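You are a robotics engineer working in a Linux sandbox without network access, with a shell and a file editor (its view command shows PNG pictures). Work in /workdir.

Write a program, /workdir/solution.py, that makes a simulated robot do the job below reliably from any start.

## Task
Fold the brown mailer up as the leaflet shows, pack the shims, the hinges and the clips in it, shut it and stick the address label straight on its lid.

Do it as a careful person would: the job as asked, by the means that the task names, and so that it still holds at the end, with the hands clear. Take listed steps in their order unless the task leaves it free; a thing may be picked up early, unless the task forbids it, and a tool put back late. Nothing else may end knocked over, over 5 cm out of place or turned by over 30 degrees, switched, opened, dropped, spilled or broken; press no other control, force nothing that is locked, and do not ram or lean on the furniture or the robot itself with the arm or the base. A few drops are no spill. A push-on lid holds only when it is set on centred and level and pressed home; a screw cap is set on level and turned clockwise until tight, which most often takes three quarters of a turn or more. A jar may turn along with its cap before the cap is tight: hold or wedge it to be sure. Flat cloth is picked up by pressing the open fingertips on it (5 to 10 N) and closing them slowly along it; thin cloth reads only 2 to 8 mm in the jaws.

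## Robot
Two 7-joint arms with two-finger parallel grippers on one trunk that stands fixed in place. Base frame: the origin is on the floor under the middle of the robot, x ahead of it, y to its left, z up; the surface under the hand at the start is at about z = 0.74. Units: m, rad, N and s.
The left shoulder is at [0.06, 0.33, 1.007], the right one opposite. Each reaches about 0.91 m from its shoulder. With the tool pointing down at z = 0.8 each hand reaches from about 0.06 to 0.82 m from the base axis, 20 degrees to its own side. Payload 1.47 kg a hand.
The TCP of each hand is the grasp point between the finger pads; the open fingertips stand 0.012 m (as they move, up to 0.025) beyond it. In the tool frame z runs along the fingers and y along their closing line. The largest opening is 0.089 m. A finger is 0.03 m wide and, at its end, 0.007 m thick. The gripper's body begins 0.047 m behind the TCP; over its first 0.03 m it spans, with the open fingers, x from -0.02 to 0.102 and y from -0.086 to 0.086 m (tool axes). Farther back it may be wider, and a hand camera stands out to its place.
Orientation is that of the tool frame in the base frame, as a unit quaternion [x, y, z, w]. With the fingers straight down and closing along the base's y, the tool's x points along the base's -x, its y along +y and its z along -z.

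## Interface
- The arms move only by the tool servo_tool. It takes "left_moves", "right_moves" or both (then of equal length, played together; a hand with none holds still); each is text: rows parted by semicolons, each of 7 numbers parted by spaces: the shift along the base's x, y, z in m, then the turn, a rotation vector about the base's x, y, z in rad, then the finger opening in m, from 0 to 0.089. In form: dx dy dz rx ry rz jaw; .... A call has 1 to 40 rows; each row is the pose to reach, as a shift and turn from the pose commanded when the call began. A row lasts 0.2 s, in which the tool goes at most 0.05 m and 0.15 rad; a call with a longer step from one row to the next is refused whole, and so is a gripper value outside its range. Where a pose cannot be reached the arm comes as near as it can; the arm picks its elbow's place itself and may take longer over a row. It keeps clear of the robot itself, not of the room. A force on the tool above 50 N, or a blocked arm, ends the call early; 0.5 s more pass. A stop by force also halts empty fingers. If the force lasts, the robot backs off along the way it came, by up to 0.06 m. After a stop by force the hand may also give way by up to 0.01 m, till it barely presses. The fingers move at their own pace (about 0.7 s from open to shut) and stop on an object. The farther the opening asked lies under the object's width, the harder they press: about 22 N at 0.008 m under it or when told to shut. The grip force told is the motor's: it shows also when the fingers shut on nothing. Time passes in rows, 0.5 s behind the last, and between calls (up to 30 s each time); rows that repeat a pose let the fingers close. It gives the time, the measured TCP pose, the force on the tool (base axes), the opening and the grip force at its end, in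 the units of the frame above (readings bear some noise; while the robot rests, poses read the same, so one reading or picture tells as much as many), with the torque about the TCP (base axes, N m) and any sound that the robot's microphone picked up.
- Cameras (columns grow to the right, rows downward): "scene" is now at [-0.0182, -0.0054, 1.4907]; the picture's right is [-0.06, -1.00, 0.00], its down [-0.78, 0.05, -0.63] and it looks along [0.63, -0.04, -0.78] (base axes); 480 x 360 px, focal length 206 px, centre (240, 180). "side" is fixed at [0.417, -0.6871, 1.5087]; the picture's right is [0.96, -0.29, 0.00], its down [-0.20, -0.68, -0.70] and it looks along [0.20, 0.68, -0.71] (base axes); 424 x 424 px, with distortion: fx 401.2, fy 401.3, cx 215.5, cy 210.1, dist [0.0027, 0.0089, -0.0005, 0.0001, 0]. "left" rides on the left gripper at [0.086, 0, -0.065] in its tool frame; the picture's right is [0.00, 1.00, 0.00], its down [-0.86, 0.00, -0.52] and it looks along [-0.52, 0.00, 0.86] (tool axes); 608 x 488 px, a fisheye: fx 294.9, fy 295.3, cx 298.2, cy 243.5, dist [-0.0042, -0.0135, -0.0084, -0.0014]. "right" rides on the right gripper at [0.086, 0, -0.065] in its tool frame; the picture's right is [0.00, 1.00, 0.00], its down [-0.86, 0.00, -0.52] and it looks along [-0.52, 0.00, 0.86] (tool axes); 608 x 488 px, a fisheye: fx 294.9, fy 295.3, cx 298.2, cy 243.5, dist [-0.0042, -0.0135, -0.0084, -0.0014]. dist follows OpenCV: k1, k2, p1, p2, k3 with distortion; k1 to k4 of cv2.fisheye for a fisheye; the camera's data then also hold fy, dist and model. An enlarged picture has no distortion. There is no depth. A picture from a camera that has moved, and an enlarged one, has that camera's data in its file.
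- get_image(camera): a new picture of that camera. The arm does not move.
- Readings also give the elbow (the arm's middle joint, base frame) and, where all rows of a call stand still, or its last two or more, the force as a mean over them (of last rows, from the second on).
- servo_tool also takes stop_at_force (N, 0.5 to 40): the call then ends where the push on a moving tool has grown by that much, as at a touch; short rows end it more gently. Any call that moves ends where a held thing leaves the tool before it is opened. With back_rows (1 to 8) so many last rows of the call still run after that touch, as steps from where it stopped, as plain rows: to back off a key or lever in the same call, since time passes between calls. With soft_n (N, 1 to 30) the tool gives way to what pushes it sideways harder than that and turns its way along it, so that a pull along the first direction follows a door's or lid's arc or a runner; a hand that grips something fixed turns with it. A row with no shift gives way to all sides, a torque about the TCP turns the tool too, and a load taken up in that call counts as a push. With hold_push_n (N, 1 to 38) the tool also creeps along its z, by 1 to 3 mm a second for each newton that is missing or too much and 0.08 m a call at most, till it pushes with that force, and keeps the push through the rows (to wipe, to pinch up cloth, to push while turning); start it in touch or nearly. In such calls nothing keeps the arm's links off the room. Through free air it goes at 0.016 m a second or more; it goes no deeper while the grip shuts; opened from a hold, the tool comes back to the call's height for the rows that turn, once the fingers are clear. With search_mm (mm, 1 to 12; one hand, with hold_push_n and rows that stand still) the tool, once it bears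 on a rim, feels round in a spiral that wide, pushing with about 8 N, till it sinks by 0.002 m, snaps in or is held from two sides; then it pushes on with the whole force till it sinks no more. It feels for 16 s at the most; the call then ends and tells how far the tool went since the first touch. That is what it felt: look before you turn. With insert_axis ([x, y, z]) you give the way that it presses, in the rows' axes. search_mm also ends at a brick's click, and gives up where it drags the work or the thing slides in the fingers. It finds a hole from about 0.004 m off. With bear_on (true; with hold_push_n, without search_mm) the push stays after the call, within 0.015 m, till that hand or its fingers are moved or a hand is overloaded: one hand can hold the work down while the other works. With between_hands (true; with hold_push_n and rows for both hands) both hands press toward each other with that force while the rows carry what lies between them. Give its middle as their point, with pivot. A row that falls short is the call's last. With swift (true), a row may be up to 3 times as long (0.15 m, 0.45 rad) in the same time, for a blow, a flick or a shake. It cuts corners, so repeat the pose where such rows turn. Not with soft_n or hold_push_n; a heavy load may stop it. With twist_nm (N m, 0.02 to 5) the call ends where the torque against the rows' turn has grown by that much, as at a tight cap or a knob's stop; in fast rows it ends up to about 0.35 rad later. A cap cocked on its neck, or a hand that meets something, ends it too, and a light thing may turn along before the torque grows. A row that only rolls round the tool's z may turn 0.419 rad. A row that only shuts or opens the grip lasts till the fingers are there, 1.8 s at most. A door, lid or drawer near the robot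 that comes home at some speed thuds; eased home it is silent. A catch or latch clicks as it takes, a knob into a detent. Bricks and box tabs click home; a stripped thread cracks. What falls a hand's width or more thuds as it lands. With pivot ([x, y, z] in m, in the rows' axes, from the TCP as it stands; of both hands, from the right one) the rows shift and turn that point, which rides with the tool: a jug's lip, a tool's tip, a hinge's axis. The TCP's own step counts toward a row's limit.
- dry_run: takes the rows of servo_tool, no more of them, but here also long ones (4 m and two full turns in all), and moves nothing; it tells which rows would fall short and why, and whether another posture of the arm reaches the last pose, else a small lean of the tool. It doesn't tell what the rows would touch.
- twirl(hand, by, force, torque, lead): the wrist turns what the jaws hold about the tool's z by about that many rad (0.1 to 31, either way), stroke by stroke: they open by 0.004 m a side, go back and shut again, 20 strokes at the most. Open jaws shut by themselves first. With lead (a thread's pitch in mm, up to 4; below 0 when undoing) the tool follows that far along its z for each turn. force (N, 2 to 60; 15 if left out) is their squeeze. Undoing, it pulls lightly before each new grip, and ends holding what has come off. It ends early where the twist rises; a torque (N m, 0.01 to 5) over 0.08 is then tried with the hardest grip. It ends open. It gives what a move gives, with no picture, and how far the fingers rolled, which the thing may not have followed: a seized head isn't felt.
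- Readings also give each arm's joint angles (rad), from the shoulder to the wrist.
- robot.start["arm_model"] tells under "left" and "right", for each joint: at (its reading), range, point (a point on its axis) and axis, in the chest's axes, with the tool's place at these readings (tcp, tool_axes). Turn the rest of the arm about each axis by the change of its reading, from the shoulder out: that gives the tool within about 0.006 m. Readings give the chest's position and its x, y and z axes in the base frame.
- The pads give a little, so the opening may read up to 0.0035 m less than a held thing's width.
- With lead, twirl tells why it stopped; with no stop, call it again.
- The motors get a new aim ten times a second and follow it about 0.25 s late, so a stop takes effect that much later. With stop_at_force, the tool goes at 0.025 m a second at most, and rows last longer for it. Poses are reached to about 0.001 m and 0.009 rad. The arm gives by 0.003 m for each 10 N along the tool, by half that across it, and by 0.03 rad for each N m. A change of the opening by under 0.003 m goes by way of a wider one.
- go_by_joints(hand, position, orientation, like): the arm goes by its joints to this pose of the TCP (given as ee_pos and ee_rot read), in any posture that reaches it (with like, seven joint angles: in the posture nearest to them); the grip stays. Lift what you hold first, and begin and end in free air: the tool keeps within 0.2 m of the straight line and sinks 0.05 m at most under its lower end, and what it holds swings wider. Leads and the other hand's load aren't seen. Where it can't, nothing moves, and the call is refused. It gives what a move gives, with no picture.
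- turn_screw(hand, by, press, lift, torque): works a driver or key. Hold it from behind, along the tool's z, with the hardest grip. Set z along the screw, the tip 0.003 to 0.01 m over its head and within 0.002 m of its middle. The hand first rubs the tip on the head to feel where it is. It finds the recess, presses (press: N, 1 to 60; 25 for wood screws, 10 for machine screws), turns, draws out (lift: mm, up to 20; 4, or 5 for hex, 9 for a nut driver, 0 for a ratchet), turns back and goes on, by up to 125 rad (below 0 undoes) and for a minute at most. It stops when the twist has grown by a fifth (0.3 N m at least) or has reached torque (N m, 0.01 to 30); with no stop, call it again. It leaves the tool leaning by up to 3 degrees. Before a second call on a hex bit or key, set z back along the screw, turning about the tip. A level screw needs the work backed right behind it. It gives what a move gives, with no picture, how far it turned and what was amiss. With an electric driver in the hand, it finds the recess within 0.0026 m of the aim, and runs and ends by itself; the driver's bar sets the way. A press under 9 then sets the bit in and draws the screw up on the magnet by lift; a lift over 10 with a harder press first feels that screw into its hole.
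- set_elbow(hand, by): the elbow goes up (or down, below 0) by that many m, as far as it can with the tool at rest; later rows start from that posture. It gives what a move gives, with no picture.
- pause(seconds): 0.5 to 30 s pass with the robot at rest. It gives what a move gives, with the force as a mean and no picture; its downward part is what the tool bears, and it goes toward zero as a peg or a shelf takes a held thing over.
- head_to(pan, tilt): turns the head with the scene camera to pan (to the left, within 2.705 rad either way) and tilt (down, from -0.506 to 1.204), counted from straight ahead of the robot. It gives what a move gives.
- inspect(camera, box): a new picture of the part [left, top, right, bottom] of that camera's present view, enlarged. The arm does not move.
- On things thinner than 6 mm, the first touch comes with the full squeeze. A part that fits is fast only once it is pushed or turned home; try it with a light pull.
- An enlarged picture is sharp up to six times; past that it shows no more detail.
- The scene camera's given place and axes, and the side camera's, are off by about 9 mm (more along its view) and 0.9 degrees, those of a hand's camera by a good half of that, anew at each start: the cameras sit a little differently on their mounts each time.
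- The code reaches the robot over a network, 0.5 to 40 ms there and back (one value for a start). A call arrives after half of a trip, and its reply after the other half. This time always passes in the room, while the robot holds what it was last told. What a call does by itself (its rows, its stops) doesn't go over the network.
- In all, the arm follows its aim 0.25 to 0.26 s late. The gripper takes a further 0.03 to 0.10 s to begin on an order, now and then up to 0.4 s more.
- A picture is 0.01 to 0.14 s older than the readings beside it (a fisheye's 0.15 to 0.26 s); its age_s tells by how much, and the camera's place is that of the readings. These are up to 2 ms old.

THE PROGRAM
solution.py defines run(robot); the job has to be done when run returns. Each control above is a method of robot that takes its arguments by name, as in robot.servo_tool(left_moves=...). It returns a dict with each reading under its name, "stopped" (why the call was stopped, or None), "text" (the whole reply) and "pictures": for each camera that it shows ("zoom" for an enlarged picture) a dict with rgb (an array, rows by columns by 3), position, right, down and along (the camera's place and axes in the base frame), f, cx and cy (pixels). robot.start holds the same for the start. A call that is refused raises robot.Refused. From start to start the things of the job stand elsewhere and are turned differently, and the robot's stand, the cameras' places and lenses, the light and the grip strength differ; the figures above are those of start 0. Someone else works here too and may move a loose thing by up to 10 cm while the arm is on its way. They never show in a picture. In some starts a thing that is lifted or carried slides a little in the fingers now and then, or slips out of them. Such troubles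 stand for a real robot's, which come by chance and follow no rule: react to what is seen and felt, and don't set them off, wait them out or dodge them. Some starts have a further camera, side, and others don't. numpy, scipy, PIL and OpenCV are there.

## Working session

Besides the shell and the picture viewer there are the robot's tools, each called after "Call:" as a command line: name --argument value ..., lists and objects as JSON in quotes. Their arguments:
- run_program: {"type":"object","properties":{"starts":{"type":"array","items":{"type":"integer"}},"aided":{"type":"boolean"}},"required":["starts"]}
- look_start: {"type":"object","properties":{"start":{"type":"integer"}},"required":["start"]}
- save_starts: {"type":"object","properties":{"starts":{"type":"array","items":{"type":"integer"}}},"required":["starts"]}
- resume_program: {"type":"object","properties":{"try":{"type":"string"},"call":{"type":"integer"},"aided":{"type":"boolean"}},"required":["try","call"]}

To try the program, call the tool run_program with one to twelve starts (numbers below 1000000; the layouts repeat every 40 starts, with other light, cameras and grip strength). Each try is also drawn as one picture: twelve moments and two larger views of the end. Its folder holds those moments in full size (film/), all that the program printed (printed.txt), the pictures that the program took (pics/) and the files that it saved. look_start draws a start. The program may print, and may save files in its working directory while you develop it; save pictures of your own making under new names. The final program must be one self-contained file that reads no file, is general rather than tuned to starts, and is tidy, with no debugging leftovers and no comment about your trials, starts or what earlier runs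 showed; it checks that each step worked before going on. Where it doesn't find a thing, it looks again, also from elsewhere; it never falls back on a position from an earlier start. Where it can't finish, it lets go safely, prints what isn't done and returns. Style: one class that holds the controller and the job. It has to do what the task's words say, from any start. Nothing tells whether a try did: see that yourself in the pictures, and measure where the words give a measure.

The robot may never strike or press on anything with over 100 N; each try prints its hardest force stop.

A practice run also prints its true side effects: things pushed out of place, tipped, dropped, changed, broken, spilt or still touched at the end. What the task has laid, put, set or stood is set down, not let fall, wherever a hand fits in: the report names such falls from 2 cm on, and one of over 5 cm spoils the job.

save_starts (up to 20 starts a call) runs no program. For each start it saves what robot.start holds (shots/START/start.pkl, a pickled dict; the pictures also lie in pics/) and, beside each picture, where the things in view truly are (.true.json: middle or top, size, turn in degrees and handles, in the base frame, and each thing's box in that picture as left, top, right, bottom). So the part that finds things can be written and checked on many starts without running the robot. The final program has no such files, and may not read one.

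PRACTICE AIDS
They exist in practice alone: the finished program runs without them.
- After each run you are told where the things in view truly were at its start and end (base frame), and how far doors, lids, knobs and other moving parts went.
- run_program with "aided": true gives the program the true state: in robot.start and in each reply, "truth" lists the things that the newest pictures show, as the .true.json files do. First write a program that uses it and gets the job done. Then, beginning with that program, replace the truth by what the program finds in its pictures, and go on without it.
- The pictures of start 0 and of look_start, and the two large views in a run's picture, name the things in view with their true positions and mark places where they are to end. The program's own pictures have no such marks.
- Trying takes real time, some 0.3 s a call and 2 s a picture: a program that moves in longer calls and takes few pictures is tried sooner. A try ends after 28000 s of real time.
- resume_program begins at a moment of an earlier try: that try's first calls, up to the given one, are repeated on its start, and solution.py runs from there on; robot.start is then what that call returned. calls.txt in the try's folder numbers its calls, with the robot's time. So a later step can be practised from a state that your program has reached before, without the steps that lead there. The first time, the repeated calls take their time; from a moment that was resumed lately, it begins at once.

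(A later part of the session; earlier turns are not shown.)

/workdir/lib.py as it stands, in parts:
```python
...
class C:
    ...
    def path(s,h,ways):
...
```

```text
truly, at the end (base frame, m): brown mailer middle [0.572, -0.007, 0.741], turned -96.0 degrees; shims middle [0.575, -0.007, 0.751], turned -96.0 degrees; brown mailer inside top [0.576, -0.007, 0.743], turned -96.0 degrees; hinges middle [0.575, -0.008, 0.767], turned 83.0 degrees; clips middle [0.576, -0.01, 0.783], turned 83.0 degrees; address label middle [0.571, -0.032, 0.813], turned -96.0 degrees; brown mailer left wall top middle [0.583, 0.088, 0.813], turned to 90.6 degrees (shut 90.0, open 0.0); brown mailer left outer wall middle [0.583, 0.091, 0.778], turned to 89.6 degrees (shut 90.0, open 0.0); brown mailer left lid wing middle [0.584, 0.08, 0.785], turned to 89.2 degrees (shut 90.0, open 0.0); brown mailer left inner wall middle [0.583, 0.084, 0.778], turned to 88.8 degrees (shut 90.0, open 0.0); brown mailer left front ear middle [0.552, 0.091, 0.776], turned to 89.5 degrees (shut 90.0, open 0.0); brown mailer left back ear middle [0.613, 0.084, 0.776], turned to 89.5 degrees (shut 90.0, open 0.0); brown mailer lid middle [0.573, -0.007, 0.811], turned to 91.5 degrees (shut 90.0, open 0.0); brown mailer back wall middle [0.627, -0.013, 0.778], turned to 91.0 degrees (shut 90.0, open 0.0); brown mailer front wall middle [0.517, -0.001, 0.777], turned to 89.2 degrees (shut 90.0, open 0.0); brown mailer tuck flap middle [0.52, -0.001, 0.776], turned to 88.2 degrees (shut 90.0, open 0.0)
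truly, parts that move: brown mailer left inner wall turns from 90 (shut) to 0 (open) degrees: 0 at the start, 0 to 109.7 on the way, 88.8 at the end; brown mailer left wall top turns from 90 (shut) to 0 (open) degrees: 0 at the start, -0.4 to 98.2 on the way, 90.6 at the end; brown mailer left outer wall turns from 90 (shut) to 0 (open) degrees: -0 at the start, -0 to 90.3 on the way, 89.6 at the end; brown mailer left front ear turns from 90 (shut) to 0 (open) degrees: -0 at the start, -15.1 to 167.3 on the way, 89.5 at the end; brown mailer front wall turns from 90 (shut) to 0 (open) degrees: 0 at the start, 0 to 151.7 on the way, 89.2 at the end; brown mailer right front ear turns from 90 (shut) to 0 (open) degrees: -0 at the start, -33.4 to 172 on the way, 89.5 at the end; brown mailer left back ear turns from 90 (shut) to 0 (open) degrees: 0 at the start, -23.6 to 163 on the way, 89.5 at the end; brown mailer right outer wall turns from 90 (shut) to 0 (open) degrees: -0 at the start, -0 to 90.4 on the way, 89.7 at the end
The mailer is folded, packed, shut and labelled.

start 126: the program ran to its end; ended at 583 s after 383 calls; force stops 0; side effects: none; picture: runs/104_start126/film.png
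truly, at the start (base frame, m): brown mailer middle [0.554, -0.075, 0.741], turned -103.0 degrees; shims middle [0.497, 0.394, 0.748], turned -39.0 degrees; brown mailer inside top [0.558, -0.075, 0.743], turned -103.0 degrees; hinges middle [0.767, 0.314, 0.748], turned 130.0 degrees; clips middle [0.534, 0.287, 0.748], turned -175.0 degrees; address label middle [0.624, -0.383, 0.815], turned -55.0 degrees; brown mailer right front ear middle [0.439, -0.17, 0.741], turned to -0.0 degrees (shut 90.0, open 0.0); brown mailer right outer wall middle [0.523, -0.205, 0.741], turned to -0.0 degrees (shut 90.0, open 0.0); brown mailer front wall middle [0.466, -0.053, 0.741], turned to 0.0 degrees (shut 90.0, open 0.0); brown mailer right wall top middle [0.514, -0.244, 0.741], turned to 0.0 degrees (shut 90.0, open 0.0); brown mailer right inner wall middle [0.505, -0.281, 0.741], turned to 0.0 degrees (shut 90.0, open 0.0); brown mailer right back ear middle [0.614, -0.212, 0.741], turned to 0.0 degrees (shut 90.0, open 0.0); brown mailer left inner wall middle [0.604, 0.132, 0.741], turned to 0.0 degrees (shut 90.0, open 0.0); brown mailer back wall middle [0.644, -0.096, 0.741], turned to -0.0 degrees (shut 90.0, open 0.0); brown mailer left wall top middle [0.595, 0.095, 0.741], turned to 0.0 degrees (shut 90.0, open 0.0); brown mailer left front ear middle [0.495, 0.063, 0.741], turned to -0.0 degrees (shut 90.0, open 0.0)
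truly, at the end (base frame, m): brown mailer middle [0.571, -0.005, 0.741], turned -97.0 degrees; shims middle [0.573, -0.007, 0.751], turned -98.0 degrees; brown mailer inside top [0.575, -0.005, 0.743], turned -97.0 degrees; hinges middle [0.573, -0.007, 0.767], turned 83.0 degrees; clips middle [0.573, -0.006, 0.783], turned 82.0 degrees; address label middle [0.572, -0.027, 0.813], turned -99.0 degrees; brown mailer left wall top middle [0.584, 0.089, 0.814], turned to 90.1 degrees (shut 90.0, open 0.0); brown mailer left outer wall middle [0.584, 0.093, 0.778], turned to 89.6 degrees (shut 90.0, open 0.0); brown mailer left lid wing middle [0.585, 0.079, 0.785], turned to 93.4 degrees (shut 90.0, open 0.0); brown mailer left inner wall middle [0.583, 0.086, 0.778], turned to 89.4 degrees (shut 90.0, open 0.0); brown mailer left front ear middle [0.553, 0.093, 0.776], turned to 89.5 degrees (shut 90.0, open 0.0); brown mailer left back ear middle [0.614, 0.085, 0.776], turned to 89.5 degrees (shut 90.0, open 0.0); brown mailer lid middle [0.573, -0.005, 0.811], turned to 92.4 degrees (shut 90.0, open 0.0); brown mailer back wall middle [0.626, -0.012, 0.778], turned to 90.1 degrees (shut 90.0, open 0.0); brown mailer tuck flap middle [0.519, 0.002, 0.776], turned to 87.1 degrees (shut 90.0, open 0.0); brown mailer front wall middle [0.516, 0.002, 0.777], turned to 89.2 degrees (shut 90.0, open 0.0)
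truly, parts that move: brown mailer right front ear turns from 90 (shut) to 0 (open) degrees: -0 at the start, -26.3 to 170.4 on the way, 89.5 at the end; brown mailer right outer wall turns from 90 (shut) to 0 (open) degrees: -0 at the start, -0.1 to 90.3 on the way, 89.6 at the end; brown mailer front wall turns from 90 (shut) to 0 (open) degrees: 0 at the start, 0 to 149.1 on the way, 89.2 at the end; brown mailer right wall top turns from 90 (shut) to 0 (open) degrees: 0 at the start, -0.5 to 97.8 on the way, 87.5 at the end; brown mailer right inner wall turns from 90 (shut) to 0 (open) degrees: 0 at the start, -0.4 to 110.2 on the way, 91.9 at the end; brown mailer right back ear turns from 90 (shut) to 0 (open) degrees: 0 at the start, -22.4 to 164.1 on the way, 89.5 at the end; brown mailer left inner wall turns from 90 (shut) to 0 (open) degrees: 0 at the start, 0 to 109.1 on the way, 89.4 at the end; brown mailer back wall turns from 90 (shut) to 0 (open) degrees: -0 at the start, -0 to 147.9 on the way, 90.1 at the end
The mailer is folded, packed, shut and labelled.

start 127: the program ran to its end; ended at 614 s after 410 calls; force stops 0; side effects: none; picture: runs/104_start127/film.png
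truly, at the start (base frame, m): brown mailer middle [0.465, 0.026, 0.741], turned -74.0 degrees; shims middle [0.402, 0.338, 0.748], turned 99.0 degrees; brown mailer inside top [0.469, 0.027, 0.743], turned -74.0 degrees; hinges middle [0.651, 0.27, 0.748], turned -13.0 degrees; clips middle [0.507, 0.476, 0.748], turned 147.0 degrees; address label middle [0.441, -0.369, 0.815], turned -125.0 degrees; brown mailer left inner wall middle [0.405, 0.23, 0.741], turned to 0.0 degrees (shut 90.0, open 0.0); brown mailer left wall top middle [0.416, 0.193, 0.741], turned to 0.0 degrees (shut 90.0, open 0.0); brown mailer right outer wall middle [0.504, -0.103, 0.741], turned to -0.0 degrees (shut 90.0, open 0.0); brown mailer right front ear middle [0.413, -0.114, 0.741], turned to -0.0 degrees (shut 90.0, open 0.0); brown mailer right wall top middle [0.515, -0.141, 0.741], turned to 0.0 degrees (shut 90.0, open 0.0); brown mailer front wall middle [0.378, 0.0, 0.741], turned to 0.0 degrees (shut 90.0, open 0.0); brown mailer left outer wall middle [0.427, 0.155, 0.741], turned to -0.0 degrees (shut 90.0, open 0.0); brown mailer right back ear middle [0.586, -0.063, 0.741], turned to 0.0 degrees (shut 90.0, open 0.0); brown mailer left back ear middle [0.518, 0.166, 0.741], turned to 0.0 degrees (shut 90.0, open 0.0); brown mailer right inner wall middle [0.526, -0.178, 0.741], turned to 0.0 degrees (shut 90.0, open 0.0)
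truly, at the end (base frame, m): brown mailer middle [0.573, 0.026, 0.741], turned -94.0 degrees; shims middle [0.575, 0.023, 0.751], turned 86.0 degrees; brown mailer inside top [0.576, 0.026, 0.743], turned -94.0 degrees; hinges middle [0.576, 0.024, 0.767], turned -94.0 degrees; clips middle [0.577, 0.026, 0.783], turned 86.0 degrees; address label middle [0.572, 0.003, 0.813], turned -93.0 degrees; brown mailer left wall top middle [0.579, 0.121, 0.813], turned to 91.0 degrees (shut 90.0, open 0.0); brown mailer left outer wall middle [0.579, 0.125, 0.778], turned to 89.6 degrees (shut 90.0, open 0.0); brown mailer left lid wing middle [0.58, 0.113, 0.785], turned to 89.2 degrees (shut 90.0, open 0.0); brown mailer left inner wall middle [0.579, 0.118, 0.778], turned to 88.5 degrees (shut 90.0, open 0.0); brown mailer left front ear middle [0.548, 0.123, 0.777], turned to 89.5 degrees (shut 90.0, open 0.0); brown mailer left back ear middle [0.609, 0.119, 0.776], turned to 89.5 degrees (shut 90.0, open 0.0); brown mailer lid middle [0.573, 0.026, 0.811], turned to 91.4 degrees (shut 90.0, open 0.0); brown mailer back wall middle [0.627, 0.023, 0.778], turned to 91.1 degrees (shut 90.0, open 0.0); brown mailer tuck flap middle [0.52, 0.03, 0.776], turned to 88.2 degrees (shut 90.0, open 0.0); brown mailer front wall middle [0.516, 0.03, 0.777], turned to 88.7 degrees (shut 90.0, open 0.0)
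truly, parts that move: brown mailer left inner wall turns from 90 (shut) to 0 (open) degrees: 0 at the start, -0.2 to 108.9 on the way, 88.5 at the end; brown mailer left wall top turns from 90 (shut) to 0 (open) degrees: 0 at the start, -0.4 to 98.2 on the way, 91 at the end; brown mailer right outer wall turns from 90 (shut) to 0 (open) degrees: -0 at the start, -0 to 90.3 on the way, 89.6 at the end; brown mailer right front ear turns from 90 (shut) to 0 (open) degrees: -0 at the start, -28.6 to 170 on the way, 89.5 at the end; brown mailer right wall top turns from 90 (shut) to 0 (open) degrees: 0 at the start, -0.5 to 98.1 on the way, 88.4 at the end; brown mailer front wall turns from 90 (shut) to 0 (open) degrees: 0 at the start, 0 to 150.6 on the way, 88.7 at the end; brown mailer left outer wall turns from 90 (shut) to 0 (open) degrees: -0 at the start, -0 to 90.3 on the way, 89.6 at the end; brown mailer right back ear turns from 90 (shut) to 0 (open) degrees: 0 at the start, -28.9 to 164.7 on the way, 89.5 at the end
The mailer is folded, packed, shut and labelled.

start 128: the program ran to its end; ended at 650 s after 432 calls; force stops 0; side effects: none; picture: runs/104_start128/film.png
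truly, at the start (base frame, m): brown mailer middle [0.492, -0.065, 0.741], turned -65.0 degrees; shims middle [0.452, 0.266, 0.748], turned -97.0 degrees; brown mailer inside top [0.496, -0.063, 0.743], turned -65.0 degrees; hinges middle [0.697, 0.167, 0.748], turned -179.0 degrees; clips middle [0.614, 0.341, 0.748], turned -85.0 degrees; address label middle [0.476, -0.381, 0.815], turned -125.0 degrees; brown mailer left inner wall middle [0.403, 0.128, 0.741], turned to 0.0 degrees (shut 90.0, open 0.0); brown mailer left wall top middle [0.419, 0.093, 0.741], turned to 0.0 degrees (shut 90.0, open 0.0); brown mailer left back ear middle [0.524, 0.081, 0.741], turned to 0.0 degrees (shut 90.0, open 0.0); brown mailer left outer wall middle [0.436, 0.057, 0.741], turned to -0.0 degrees (shut 90.0, open 0.0); brown mailer left lid wing middle [0.609, 0.114, 0.741], turned to 0.0 degrees (shut 90.0, open 0.0); brown mailer front wall middle [0.409, -0.103, 0.741], turned to 0.0 degrees (shut 90.0, open 0.0); brown mailer right front ear middle [0.46, -0.211, 0.741], turned to -0.0 degrees (shut 90.0, open 0.0); brown mailer left front ear middle [0.36, 0.006, 0.741], turned to -0.0 degrees (shut 90.0, open 0.0); brown mailer right outer wall middle [0.548, -0.187, 0.741], turned to -0.0 degrees (shut 90.0, open 0.0); brown mailer right wall top middle [0.565, -0.223, 0.741], turned to 0.0 degrees (shut 90.0, open 0.0)
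truly, at the end (base frame, m): brown mailer middle [0.573, 0.003, 0.741], turned -96.0 degrees; shims middle [0.578, 0.001, 0.751], turned -96.0 degrees; brown mailer inside top [0.577, 0.003, 0.743], turned -96.0 degrees; hinges middle [0.577, 0.003, 0.767], turned 84.0 degrees; clips middle [0.575, 0.003, 0.783], turned -96.0 degrees; address label middle [0.573, -0.018, 0.813], turned -95.0 degrees; brown mailer left wall top middle [0.584, 0.098, 0.814], turned to 89.4 degrees (shut 90.0, open 0.0); brown mailer left outer wall middle [0.584, 0.101, 0.778], turned to 89.6 degrees (shut 90.0, open 0.0); brown mailer left lid wing middle [0.587, 0.09, 0.785], turned to 89.2 degrees (shut 90.0, open 0.0); brown mailer left inner wall middle [0.584, 0.094, 0.778], turned to 90.0 degrees (shut 90.0, open 0.0); brown mailer left back ear middle [0.615, 0.095, 0.776], turned to 89.5 degrees (shut 90.0, open 0.0); brown mailer left front ear middle [0.553, 0.101, 0.776], turned to 89.5 degrees (shut 90.0, open 0.0); brown mailer lid middle [0.575, 0.003, 0.811], turned to 92.6 degrees (shut 90.0, open 0.0); brown mailer back wall middle [0.629, -0.003, 0.778], turned to 89.8 degrees (shut 90.0, open 0.0); brown mailer tuck flap middle [0.522, 0.009, 0.776], turned to 86.9 degrees (shut 90.0, open 0.0); brown mailer front wall middle [0.518, 0.01, 0.777], turned to 89.2 degrees (shut 90.0, open 0.0)
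truly, parts that move: brown mailer left inner wall turns from 90 (shut) to 0 (open) degrees: 0 at the start, -0.2 to 109.6 on the way, 90 at the end; brown mailer left wall top turns from 90 (shut) to 0 (open) degrees: 0 at the start, -0.4 to 97.8 on the way, 89.4 at the end; brown mailer left back ear turns from 90 (shut) to 0 (open) degrees: 0 at the start, -21.6 to 163.1 on the way, 89.5 at the end; brown mailer left outer wall turns from 90 (shut) to 0 (open) degrees: -0 at the start, -0 to 90.3 on the way, 89.6 at the end; brown mailer left lid wing turns from 90 (shut) to 0 (open) degrees: 0 at the start, -1.5 to 172 on the way, 89.2 at the end; brown mailer front wall turns from 90 (shut) to 0 (open) degrees: 0 at the start, 0 to 152.1 on the way, 89.2 at the end; brown mailer right front ear turns from 90 (shut) to 0 (open) degrees: -0 at the start, -33.4 to 170.4 on the way, 89.5 at the end; brown mailer left front ear turns from 90 (shut) to 0 (open) degrees: -0 at the start, -15.2 to 169.4 on the way, 89.5 at the end
The mailer is folded, packed, shut and labelled.

start 129: the program ran to its end; ended at 688 s after 465 calls; force stops 0; side effects: none; picture: runs/104_start129/film.png
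truly, at the start (base frame, m): brown mailer middle [0.52, -0.072, 0.741], turned -85.0 degrees; shims middle [0.451, 0.306, 0.748], turned -119.0 degrees; brown mailer inside top [0.524, -0.072, 0.743], turned -85.0 degrees; hinges middle [0.624, 0.168, 0.748], turned 75.0 degrees; clips middle [0.644, 0.313, 0.748], turned 78.0 degrees; address label middle [0.488, -0.428, 0.815], turned -65.0 degrees; brown mailer right front ear middle [0.441, -0.199, 0.741], turned to -0.0 degrees (shut 90.0, open 0.0); brown mailer front wall middle [0.43, -0.08, 0.741], turned to 0.0 degrees (shut 90.0, open 0.0); brown mailer right outer wall middle [0.532, -0.206, 0.741], turned to -0.0 degrees (shut 90.0, open 0.0); brown mailer right wall top middle [0.536, -0.246, 0.741], turned to 0.0 degrees (shut 90.0, open 0.0); brown mailer right inner wall middle [0.539, -0.284, 0.741], turned to 0.0 degrees (shut 90.0, open 0.0); brown mailer right back ear middle [0.621, -0.184, 0.741], turned to 0.0 degrees (shut 90.0, open 0.0); brown mailer left front ear middle [0.42, 0.039, 0.741], turned to -0.0 degrees (shut 90.0, open 0.0); brown mailer back wall middle [0.612, -0.064, 0.741], turned to -0.0 degrees (shut 90.0, open 0.0); brown mailer left inner wall middle [0.502, 0.139, 0.741], turned to 0.0 degrees (shut 90.0, open 0.0); brown mailer left outer wall middle [0.509, 0.062, 0.741], turned to -0.0 degrees (shut 90.0, open 0.0)
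truly, at the end (base frame, m): brown mailer middle [0.572, 0.006, 0.741], turned -96.0 degrees; shims middle [0.575, 0.004, 0.751], turned -95.0 degrees; brown mailer inside top [0.576, 0.005, 0.743], turned -96.0 degrees; hinges middle [0.574, 0.005, 0.767], turned 84.0 degrees; clips middle [0.576, 0.007, 0.783], turned 84.0 degrees; address label middle [0.574, -0.017, 0.813], turned -97.0 degrees; brown mailer left wall top middle [0.581, 0.1, 0.814], turned to 89.6 degrees (shut 90.0, open 0.0); brown mailer left outer wall middle [0.582, 0.104, 0.778], turned to 89.6 degrees (shut 90.0, open 0.0); brown mailer left lid wing middle [0.583, 0.092, 0.785], turned to 89.2 degrees (shut 90.0, open 0.0); brown mailer left inner wall middle [0.581, 0.097, 0.778], turned to 89.8 degrees (shut 90.0, open 0.0); brown mailer left front ear middle [0.55, 0.103, 0.776], turned to 89.5 degrees (shut 90.0, open 0.0); brown mailer left back ear middle [0.612, 0.097, 0.776], turned to 89.5 degrees (shut 90.0, open 0.0); brown mailer lid middle [0.572, 0.006, 0.811], turned to 91.8 degrees (shut 90.0, open 0.0); brown mailer back wall middle [0.627, 0.0, 0.778], turned to 90.7 degrees (shut 90.0, open 0.0); brown mailer front wall middle [0.516, 0.011, 0.777], turned to 89.2 degrees (shut 90.0, open 0.0); brown mailer tuck flap middle [0.519, 0.011, 0.776], turned to 87.8 degrees (shut 90.0, open 0.0)
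truly, parts that move: brown mailer right front ear turns from 90 (shut) to 0 (open) degrees: -0 at the start, -34 to 172 on the way, 89.5 at the end; brown mailer front wall turns from 90 (shut) to 0 (open) degrees: 0 at the start, 0 to 151.5 on the way, 89.2 at the end; brown mailer right outer wall turns from 90 (shut) to 0 (open) degrees: -0 at the start, -0 to 90.3 on the way, 89.6 at the end; brown mailer right wall top turns from 90 (shut) to 0 (open) degrees: 0 at the start, -0.5 to 98.2 on the way, 89.8 at the end; brown mailer right inner wall turns from 90 (shut) to 0 (open) degrees: 0 at the start, -0.1 to 109.7 on the way, 89.6 at the end; brown mailer right back ear turns from 90 (shut) to 0 (open) degrees: 0 at the start, -22.4 to 166.8 on the way, 89.5 at the end; brown mailer left front ear turns from 90 (shut) to 0 (open) degrees: -0 at the start, -15.2 to 170.6 on the way, 89.5 at the end; brown mailer back wall turns from 90 (shut) to 0 (open) degrees: -0 at the start, -0 to 147.8 on the way, 90.7 at the end
The mailer is folded, packed, shut and labelled.

start 130: the program ran to its end; ended at 662 s after 432 calls; force stops 0; side effects: none; picture: runs/104_start130/film.png
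truly, at the start (base frame, m): brown mailer middle [0.524, -0.039, 0.741], turned -94.0 degrees; shims middle [0.746, 0.29, 0.748], turned -176.0 degrees; brown mailer inside top [0.528, -0.039, 0.743], turned -94.0 degrees; hinges middle [0.728, 0.182, 0.748], turned 8.0 degrees; clips middle [0.586, 0.325, 0.748], turned 40.0 degrees; address label middle [0.673, -0.36, 0.815], turned -105.0 degrees; brown mailer right front ear middle [0.427, -0.153, 0.741], turned to -0.0 degrees (shut 90.0, open 0.0); brown mailer front wall middle [0.433, -0.033, 0.741], turned to -0.0 degrees (shut 90.0, open 0.0); brown mailer right outer wall middle [0.516, -0.173, 0.741], turned to -0.0 degrees (shut 90.0, open 0.0); brown mailer right wall top middle [0.513, -0.213, 0.741], turned to 0.0 degrees (shut 90.0, open 0.0); brown mailer left inner wall middle [0.538, 0.173, 0.741], turned to 0.0 degrees (shut 90.0, open 0.0); brown mailer right inner wall middle [0.511, -0.251, 0.741], turned to 0.0 degrees (shut 90.0, open 0.0); brown mailer left wall top middle [0.536, 0.134, 0.741], turned to 0.0 degrees (shut 90.0, open 0.0); brown mailer right back ear middle [0.607, -0.164, 0.741], turned to 0.0 degrees (shut 90.0, open 0.0); brown mailer left front ear middle [0.442, 0.086, 0.741], turned to -0.0 degrees (shut 90.0, open 0.0); brown mailer back wall middle [0.616, -0.045, 0.741], turned to -0.0 degrees (shut 90.0, open 0.0)
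truly, at the end (base frame, m): brown mailer middle [0.572, -0.005, 0.741], turned -96.0 degrees; shims middle [0.575, -0.008, 0.751], turned 84.0 degrees; brown mailer inside top [0.576, -0.005, 0.743], turned -96.0 degrees; hinges middle [0.577, -0.006, 0.767], turned -96.0 degrees; clips middle [0.574, -0.009, 0.783], turned -96.0 degrees; address label middle [0.572, -0.029, 0.813], turned -95.0 degrees; brown mailer left wall top middle [0.583, 0.09, 0.814], turned to 89.3 degrees (shut 90.0, open 0.0); brown mailer left outer wall middle [0.583, 0.093, 0.778], turned to 89.6 degrees (shut 90.0, open 0.0); brown mailer left lid wing middle [0.584, 0.082, 0.785], turned to 89.2 degrees (shut 90.0, open 0.0); brown mailer left inner wall middle [0.582, 0.086, 0.778], turned to 90.1 degrees (shut 90.0, open 0.0); brown mailer left front ear middle [0.551, 0.093, 0.776], turned to 89.5 degrees (shut 90.0, open 0.0); brown mailer left back ear middle [0.612, 0.086, 0.776], turned to 89.5 degrees (shut 90.0, open 0.0); brown mailer lid middle [0.572, -0.005, 0.811], turned to 91.4 degrees (shut 90.0, open 0.0); brown mailer back wall middle [0.627, -0.011, 0.778], turned to 91.1 degrees (shut 90.0, open 0.0); brown mailer front wall middle [0.516, 0.001, 0.777], turned to 89.2 degrees (shut 90.0, open 0.0); brown mailer tuck flap middle [0.52, 0.001, 0.776], turned to 88.2 degrees (shut 90.0, open 0.0)
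truly, parts that move: brown mailer right front ear turns from 90 (shut) to 0 (open) degrees: -0 at the start, -28.1 to 172 on the way, 89.5 at the end; brown mailer front wall turns from 90 (shut) to 0 (open) degrees: -0 at the start, -0.5 to 150 on the way, 89.2 at the end; brown mailer right outer wall turns from 90 (shut) to 0 (open) degrees: -0 at the start, -0 to 90.3 on the way, 89.6 at the end; brown mailer right wall top turns from 90 (shut) to 0 (open) degrees: 0 at the start, -0.4 to 97.9 on the way, 88.5 at the end; brown mailer left inner wall turns from 90 (shut) to 0 (open) degrees: 0 at the start, 0 to 109.7 on the way, 90.1 at the end; brown mailer right inner wall turns from 90 (shut) to 0 (open) degrees: 0 at the start, -0.4 to 110.8 on the way, 90.9 at the end; brown mailer left wall top turns from 90 (shut) to 0 (open) degrees: 0 at the start, -0.3 to 98.1 on the way, 89.3 at the end; brown mailer right back ear turns from 90 (shut) to 0 (open) degrees: 0 at the start, -28.2 to 166.3 on the way, 89.5 at the end
The mailer is folded, packed, shut and labelled.

start 131: the program ran to its end; ended at 605 s after 403 calls; force stops 0; side effects: none; picture: runs/104_start131/film.png
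truly, at the start (base frame, m): brown mailer middle [0.56, 0.043, 0.741], turned -86.0 degrees; shims middle [0.487, 0.42, 0.748], turned -107.0 degrees; brown mailer inside top [0.564, 0.043, 0.743], turned -86.0 degrees; hinges middle [0.665, 0.33, 0.748], turned 14.0 degrees; clips middle [0.623, 0.425, 0.748], turned 6.0 degrees; address label middle [0.627, -0.329, 0.815], turned -89.0 degrees; brown mailer left inner wall middle [0.544, 0.255, 0.741], turned to 0.0 degrees (shut 90.0, open 0.0); brown mailer left wall top middle [0.547, 0.216, 0.741], turned to 0.0 degrees (shut 90.0, open 0.0); brown mailer left outer wall middle [0.55, 0.177, 0.741], turned to -0.0 degrees (shut 90.0, open 0.0); brown mailer left front ear middle [0.461, 0.155, 0.741], turned to -0.0 degrees (shut 90.0, open 0.0); brown mailer right front ear middle [0.48, -0.084, 0.741], turned to -0.0 degrees (shut 90.0, open 0.0); brown mailer front wall middle [0.469, 0.036, 0.741], turned to 0.0 degrees (shut 90.0, open 0.0); brown mailer left back ear middle [0.641, 0.169, 0.741], turned to 0.0 degrees (shut 90.0, open 0.0); brown mailer right outer wall middle [0.571, -0.092, 0.741], turned to -0.0 degrees (shut 90.0, open 0.0); brown mailer right wall top middle [0.574, -0.131, 0.741], turned to 0.0 degrees (shut 90.0, open 0.0); brown mailer right inner wall middle [0.577, -0.169, 0.741], turned to 0.0 degrees (shut 90.0, open 0.0)
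truly, at the end (base frame, m): brown mailer middle [0.571, 0.055, 0.741], turned -78.0 degrees; shims middle [0.575, 0.055, 0.751], turned -79.0 degrees; brown mailer inside top [0.575, 0.056, 0.743], turned -78.0 degrees; hinges middle [0.573, 0.054, 0.767], turned -79.0 degrees; address label middle [0.577, 0.034, 0.813], turned -78.0 degrees; brown mailer left wall top middle [0.552, 0.148, 0.813], turned to 90.9 degrees (shut 90.0, open 0.0); brown mailer left outer wall middle [0.551, 0.151, 0.778], turned to 89.6 degrees (shut 90.0, open 0.0); brown mailer left lid wing middle [0.558, 0.141, 0.785], turned to 89.2 degrees (shut 90.0, open 0.0); brown mailer left inner wall middle [0.553, 0.144, 0.778], turned to 88.6 degrees (shut 90.0, open 0.0); brown mailer left back ear middle [0.582, 0.154, 0.777], turned to 89.5 degrees (shut 90.0, open 0.0); brown mailer left front ear middle [0.521, 0.142, 0.776], turned to 89.5 degrees (shut 90.0, open 0.0); brown mailer lid middle [0.574, 0.055, 0.811], turned to 93.4 degrees (shut 90.0, open 0.0); brown mailer back wall middle [0.626, 0.066, 0.778], turned to 89.0 degrees (shut 90.0, open 0.0); brown mailer tuck flap middle [0.52, 0.044, 0.776], turned to 86.0 degrees (shut 90.0, open 0.0); brown mailer front wall middle [0.516, 0.044, 0.777], turned to 89.2 degrees (shut 90.0, open 0.0); brown mailer right wall top middle [0.59, -0.039, 0.814], turned to 88.1 degrees (shut 90.0, open 0.0)
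truly, parts that move: brown mailer left inner wall turns from 90 (shut) to 0 (open) degrees: 0 at the start, 0 to 109.4 on the way, 88.6 at the end; brown mailer left wall top turns from 90 (shut) to 0 (open) degrees: 0 at the start, -0.4 to 99.3 on the way, 90.9 at the end; brown mailer left outer wall turns from 90 (shut) to 0 (open) degrees: -0 at the start, -0 to 90.3 on the way, 89.6 at the end; brown mailer left front ear turns from 90 (shut) to 0 (open) degrees: -0 at the start, -14.2 to 168.7 on the way, 89.5 at the end; brown mailer right front ear turns from 90 (shut) to 0 (open) degrees: -0 at the start, -32.7 to 171.3 on the way, 89.5 at the end; brown mailer front wall turns from 90 (shut) to 0 (open) degrees: 0 at the start, -0.1 to 151.2 on the way, 89.2 at the end; brown mailer left back ear turns from 90 (shut) to 0 (open) degrees: 0 at the start, -16.5 to 162.2 on the way, 89.5 at the end; brown mailer right outer wall turns from 90 (shut) to 0 (open) degrees: -0 at the start, -0 to 90.4 on the way, 89.6 at the end
The mailer is folded, packed, shut and labelled.
```

```bash
cd /workdir; ls runs/104_start121/pics | tail -40 | tr '\n' ' '; echo; ls runs/104_start131/pics | tail -40 | tr '\n' ' '; echo; ls runs/104_start121/film
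```

```text
256_zoom.json 256_zoom.png 263_zoom.json 263_zoom.png 296_zoom.json 296_zoom.png 331_zoom.json 331_zoom.png 349_zoom.json 349_zoom.png 353_left.json 353_left.png 362_left.json 362_left.png 366_left.json 366_left.png 376_left.json 376_left.png 380_left.json 380_left.png 390_left.json 390_left.png 394_zoom.json 394_zoom.png 411_right.json 411_right.png 414_zoom.json 414_zoom.png 423_zoom.json 423_zoom.png 426_right.json 426_right.png 456_zoom.json 456_zoom.png 457_zoom.json 457_zoom.png 464_left.json 464_left.png 492_left.json 492_left.png 
210_zoom.json 210_zoom.png 244_zoom.json 244_zoom.png 281_zoom.json 281_zoom.png 300_zoom.json 300_zoom.png 303_left.json 303_left.png 313_left.json 313_left.png 317_left.json 317_left.png 320_left.json 320_left.png 330_left.json 330_left.png 334_left.json 334_left.png 344_left.json 344_left.png 348_zoom.json 348_zoom.png 365_left.json 365_left.png 369_zoom.json 369_zoom.png 377_zoom.json 377_zoom.png 380_right.json 380_right.png 411_zoom.json 411_zoom.png 412_zoom.json 412_zoom.png 418_left.json 418_left.png 447_left.json 447_left.png 
00_0s.png
01_34s.png
02_61s.png
03_95s.png
04_123s.png
05_167s.png
06_210s.png
07_296s.png
08_414s.png
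09_513s.png
10_604s.png
11_672s.png
```

View /workdir/runs/104_start121/film.png

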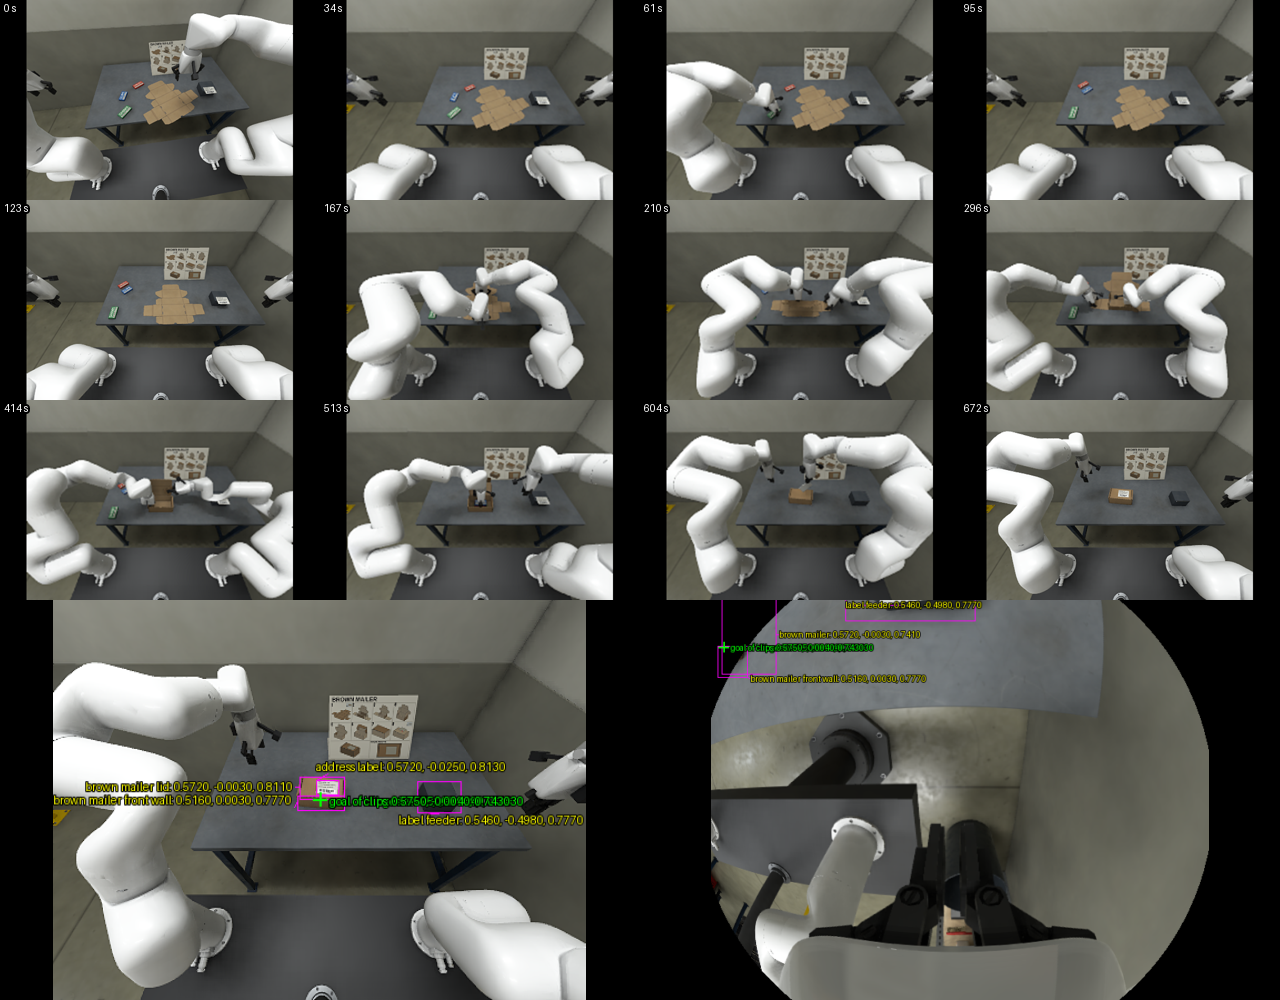

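View /workdir/runs/104_start131/film.png

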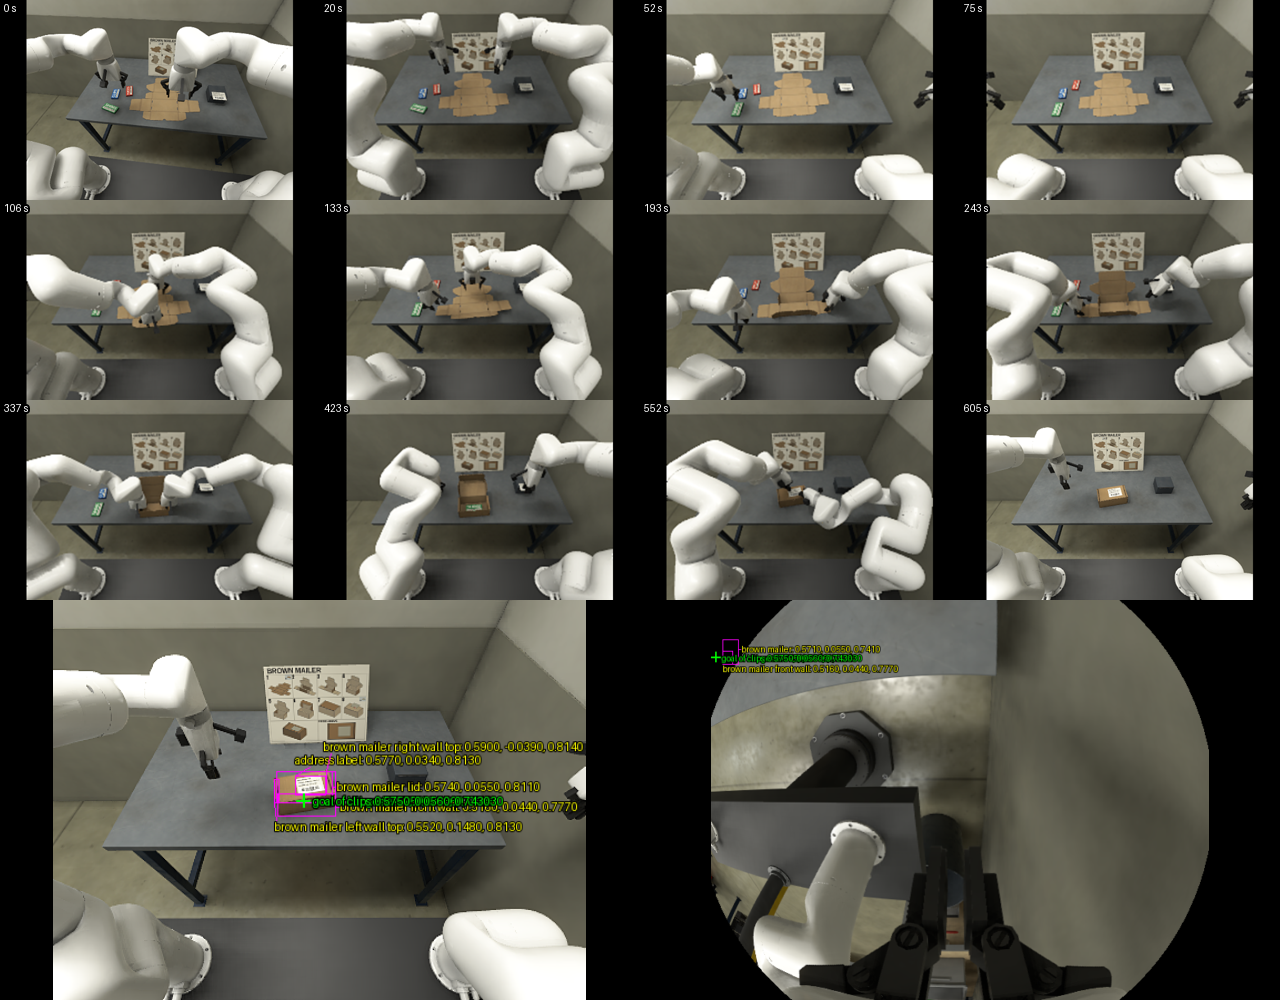

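```bash
cd /workdir; python3 - <<'E'
from PIL import Image
rows=[('104_start121',['362_left','376_left','390_left','394_zoom']),('104_start131',['313_left','330_left','344_left','348_zoom'])]
W,H=400,320
im=Image.new('RGB',(4*W,2*H))
for j,(r,ns) in enumerate(rows):
    for i,n in enumerate(ns):
        im.paste(Image.open(f'runs/{r}/pics/{n}.png').convert('RGB').resize((W,H)),(i*W,j*H))
im.save('tmp/chk104.png')
E
```

```text
(no output)
```

View /workdir/tmp/chk104.png

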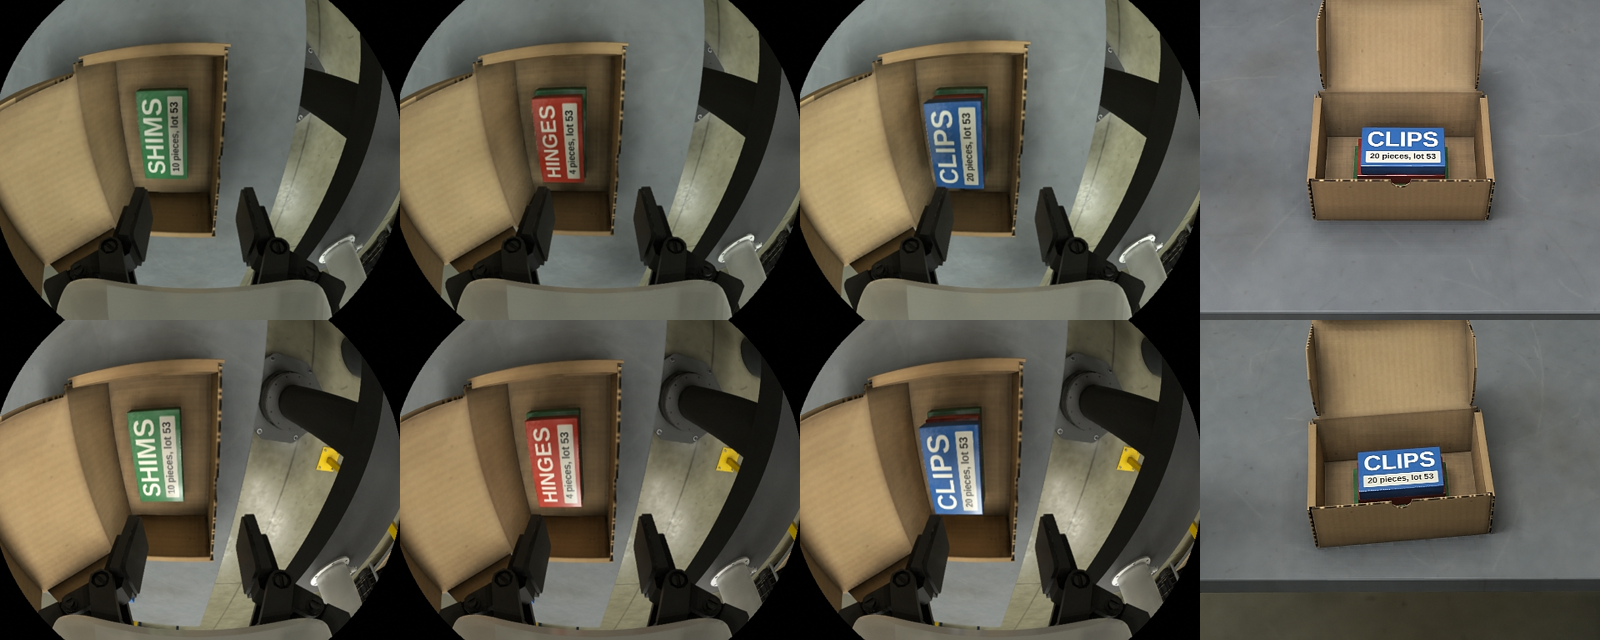

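```bash
cd /workdir; for d in runs/103_start* runs/104_start*; do echo "$(basename $d): $(ls $d/pics | grep png | sed 's/.png//' | awk -F_ '{printf "%s", substr($2,1,1)}')"; done; cat dev.py | head -70; cat build.sh; cat e4.py; cat sum.sh; cat lg.sh
```

```text
103_start100: lrssszzlrlrlrszzzzzlszzzzlszzzzlszzzzzszzzzzszzzzzszzzzzzzzzzzzzzzzzzllllllszlllzrzzrrzzll
103_start101: lrssszzlrlrlrszzzzzlszzzzlszzzzzszzzzzzzzzzzzzzzzzzzllllllzrzzrzzll
103_start103: lrssszzlrlrlrszzzzzlszzzzlszzzzzszzzzzszzzzzszzzzzszzzzzzzzzzzzzzzzzzzlllllllzlzzrzzll
103_start104: lrssszzlrlrlrszzzzzlszzzzllszzzzzszzzzzszzzzzzzzzzzzzzzzzzllllllzlzzrzzll
103_start106: lrssszzlrlrlrszzzzzlszzzzlszzzzlszzzzzszzzzzszzzzzszzzzzzzzzzzzzzzzzzllllllzrzzrzzll
103_start110: lrssszzlrlrlrszzzzzlszzzzlszzzzzszzzzzzzzzzzzzzzzzzllllllzlzzrzzll
103_start112: lrssszzlrlrlrszzzzzlszzzzlszzzzzszzzzzszzzzzzzzzzzzzzzzzzzllllllzrzzrzzll
103_start113: lrssszzlrlrlrszzzzzlszzzzlszzzzzszzzzzszzzzzzzzzzzzzzzzzzlllllllzrzzrzzll
103_start114: lrssszzlrlrlrszzzzzlszzzzlszzzzzszzzzzszzzzzzzzzzzzzzzzzzllllllzlzzrzzll
103_start115: lrssszzlrlrlrszzzzzlszzzzlszzzzlszzzzlszzzzlszzzzzszzzzzszzzzzzzzzzzzzzzzzzllllllzrzzrzzll
103_start118: lrssszzlrlrlrszzzzzlszzzzzszzzzzszzzzzzzzzzzzzzzzzzzllllllzrzzrzzll
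103_start119: lrssszzlrlrlrszzzzzlszzzzlszzzzlszzzzzszzzzzszzzzzzzzzzzzzzzzzzzllllllzlzzrzzll
104_start120: lrssszzlrlrlrszzzzzlszzzzlszzzzlszzzzzszzzzzzzzzzzzzzzzzzzllllllzrzzrzzll
104_start121: lrssszzlrlrlrszzzzzlszzzzlszzzzlszzzzzszzzzzszzzzzzzzzzzzzzzzzzzllllllzrzzrzzll
104_start122: lrssszzlrlrlrszzzzzlszzzzlszzzzzszzzzzzzzzzzzzzzzzzllszllllllzrzzrzzll
104_start123: lrssszzlrlrlrszzzzzlszzzzlszzzzzszzzzzzzzzzzzzzzzzzzzllllllzlzzrrzzll
104_start124: lrssszzlrlrlrszzzzzlszzzzlszzzzzszzzzzzzzzzzzzzzzzzllllllzrzzrzzll
104_start125: lrssszzlrlrlrszzzzzlszzzzlszzzzzszzzzzzzzzzzzzzzzzzllllllllzrzzrzzll
104_start126: lrssszzlrlrlrszzzzzlszzzzzszzzzzzzzzzzzzzzzzzllllllzrzzrzzll
104_start127: lrssszzlrlrlrszzzzzlllszzzzlszzzzzszzzzzzzzzzzzzzzzzzllllllzrzzrzzll
104_start128: lrssszzlrlrlrszzzzzlszzzzlszzzzlszzzzzszzzzzzzzzzzzzzzzzzzlllllllzrzzrzzll
104_start129: lrssszzlrlrlrszzzzzlszzzzlszzzzlszzzzzszzzzzszzzzzszzzzzzzzzzzzzzzzzzllszllllllzrzzrzzll
104_start130: lrssszzlrlrlrszzzzzlszzzzlszzzzlszzzzzszzzzzzzzzzzzzzzzzzzlllllllzrzzrzzll
104_start131: lrssszzlrlrlrszzzzzlszzzzlszzzzzszzzzzzzzzzzzzzzzzzlllllllzlzzrzzll


class Counted:
    def __init__(s, robot): s.r = robot; s.n = 0; s.start = robot.start; s.Refused = robot.Refused
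    def __getattr__(s, k):
        def f(**a):
            s.n += 1
            return getattr(s.r, k)(**a)
        return f


class Dev(Job):
    cams = {}
    def __init__(s, robot):
        Job.__init__(s, Counted(robot)); s.states = {}
    def mark(s, name):
        s.log('## %s call %d' % (name, s.robot.n))
        s.states[name] = dict(n=s.robot.n, clock=s.last['clock'], **{k: __import__('copy').deepcopy(getattr(s, k)) for k in ('at', 'jaw', 'cmd', 'offset', 'pressing', 'todo', 'place')})
    def dump(s):
        import pickle
        view = {k: v for k, v in s.view.items() if k not in ('hue', 'white', 'lit', 'rgb', *SIZE)}
        pickle.dump(dict(mount=s.mount, grey=s.grey, kept=s.kept, states=s.states, view=view, table=getattr(s, 'table', 0), leaflet=getattr(s, 'leaflet', 0)), open('kept.pkl', 'wb'))
    def restore(s, blobs):
        import pickle, zlib, base64
        all = [pickle.loads(zlib.decompress(base64.b64decode(b))) for b in blobs]
        d = min(all, key=lambda d: sum(np.linalg.norm(d['cmd'][h][0] - s.pose(h)[0]) for h in NAME))
        s.robot.n = d.pop('n'); d.pop('clock')
        s.__dict__.update(d); s.frame(s.place); s.view['rgb'] = np.zeros((360, 480, 3))
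    def log(s, *a):
        with open('log.txt', 'a') as f: print(*a, file=f)
    def seen(s, thing, place, share):
        n = dict(blank='brown mailer', strips='brown mailer', tray='brown mailer', box='brown mailer', label='address label').get(thing, thing)
        try: t = s.true_place(n); e = '%s err %.1f %.1f %.1f' % (t.round().astype(int).tolist(), *(place - t)[:2], wrap(place[2] - t[2], -90, 180))
        except KeyError: e = str(place.round(1).tolist())
        s.log('   see', thing, '%.2f' % share, e)
    kept = []
    def look(s, *a):
        p = Job.look(s, *a)
        if 'mailer' in s.at:
            s.kept.append(dict({k: v for k, v in p.items() if k not in ('hue', 'white', 'lit')}, truth=s.last.get('truth'), at=dict(s.at), t=s.last['clock']))
        return p
    def heard(s, why, short):
        snd = [l for l in s.last['text'].split('\n') if l.strip() and not l.startswith(('stop', 'clock','left_','right_','chest','head pan','left joints','right joints','truth'))]
        if snd or why or short: s.log('   !', [x[:60] for x in snd], why[:70], short[60:220])
    def swing(s, *a):
        r = Job.swing(s, *a)
        if s.last['stopped']: s.log('   ! swing', s.last['stopped'][:150])
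        return r
    stepping = False
    only = ()
    def go(s, moves, **k):
        if s.stepping and len(moves) == 1 and isinstance(list(moves.values())[0], list):
            h = list(moves)[0]
            for w in moves[h]:
                Job.go(s, {h: w}, **k)
                if s.stepping == 2: s.zoom((0,0,50),400)
                Dev.note(s, '  .', h)
        else: return Job.go(s, moves, **k)
    def T(s): return {t['name']: t for t in s.last.get('truth', [])}
    def ang(s):
        out = []
        for n, t in s.T().items():
            if n == 'brown mailer':
                d = s.axes.T @ (1000*np.array(t['centre']) - s.origin)
                out.append('b(%.0f,%.0f y%.0f t%s)' % (*d[:2], wrap(t['yaw'] - s.place[2]), t['tilt']))
            elif 'mailer' in n and abs(t.get('now', 0)) > 2.5 and not (s.only and abs(t['now'] - 90) < 2.5 and 'lid' not in n and 'tuck' not in n):
                out.append(''.join(w[:2] if w in ('inner', 'outer', 'top', 'wing', 'lid', 'tuck') else w[0].upper() for w in n.split()[2:] if w != 'wall') + '=%.0f' % t['now'])
        t = s.T().get('address label')
        if t and s.todo == ['label']: out = out[:1] + ['label', str(np.round(s.axes.T @ (1000*np.array(t['centre']) - s.origin)).astype(int).tolist()), 'y%.0f t%s' % (wrap(t['yaw'] - s.place[2]), t['tilt'])]
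        return ' '.join(out)
#!/bin/bash
cat ctl.py $(ls see.py move.py 2>/dev/null) fold.py $(ls rest.py 2>/dev/null) dev.py $1 > solution.py


def run(robot):
    s = Dev(robot); s.only = 1
    s.guarded(s.work)
#!/bin/bash
# sum.sh RUN: one line per start
for d in runs/$1_*; do echo "${d#runs/} $(grep -E '^shut' $d/log.txt | grep -oE 'li=[0-9]+' | tr '\n' ' ')| $(grep -E '^laid' $d/log.txt | grep -oE '^laid \[[^]]*\]' | tr '\n' ' ')| $(grep -E '^label ' $d/log.txt | grep -oE 'label \[.*') | caught $(grep -c '^caught' $d/log.txt) rock $(grep -c '^rocked' $d/log.txt) latch $(grep -c '^rolled.* [lr] .*in=\|^palm.* c[01] ' $d/log.txt) picks $(grep -c '^picked' $d/log.txt) $(grep -E '^\[' $d/log.txt | cut -c1-200)"; done
#!/bin/bash
# lg.sh RUN [n] [grep]: tail of the logs of a run
for d in runs/$1*; do echo "== $d"; grep -E "${3:-.}" $d/log.txt | tail -${2:-12} | cut -c1-${W:-190}; done
```

```bash
cd /workdir; ./build.sh e4.py; python3 -c "import ast;ast.parse(open('solution.py').read())"; python3 - <<'E'
from PIL import Image
import glob,os
def tail(r):
    fs=sorted(glob.glob(f'runs/{r}/pics/*.png'),key=lambda f:int(os.path.basename(f).split('_')[0]))
    return fs
W,H=320,256
rows=[]
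for r,key in (('103_start100','llllllszlll'),('104_start122','llszll'),('104_start129','llszll')):
    fs=tail(r); s=''.join(os.path.basename(f).split('_')[1][0] for f in fs)
    i=s.rfind(key)+key.index('sz')
    rows.append(fs[i-2:i+3]); print([os.path.basename(f) for f in rows[-1]])
im=Image.new('RGB',(5*W,3*H))
for j,fs in enumerate(rows):
    for i,f in enumerate(fs): im.paste(Image.open(f).convert('RGB').resize((W,H)),(i*W,j*H))
im.save('tmp/chk104b.png')
E
```

```text
['383_left.png', '391_left.png', '399_scene.png', '400_zoom.png', '403_left.png']
['304_left.png', '312_left.png', '320_scene.png', '321_zoom.png', '324_left.png']
['352_left.png', '360_left.png', '367_scene.png', '368_zoom.png', '371_left.png']
```

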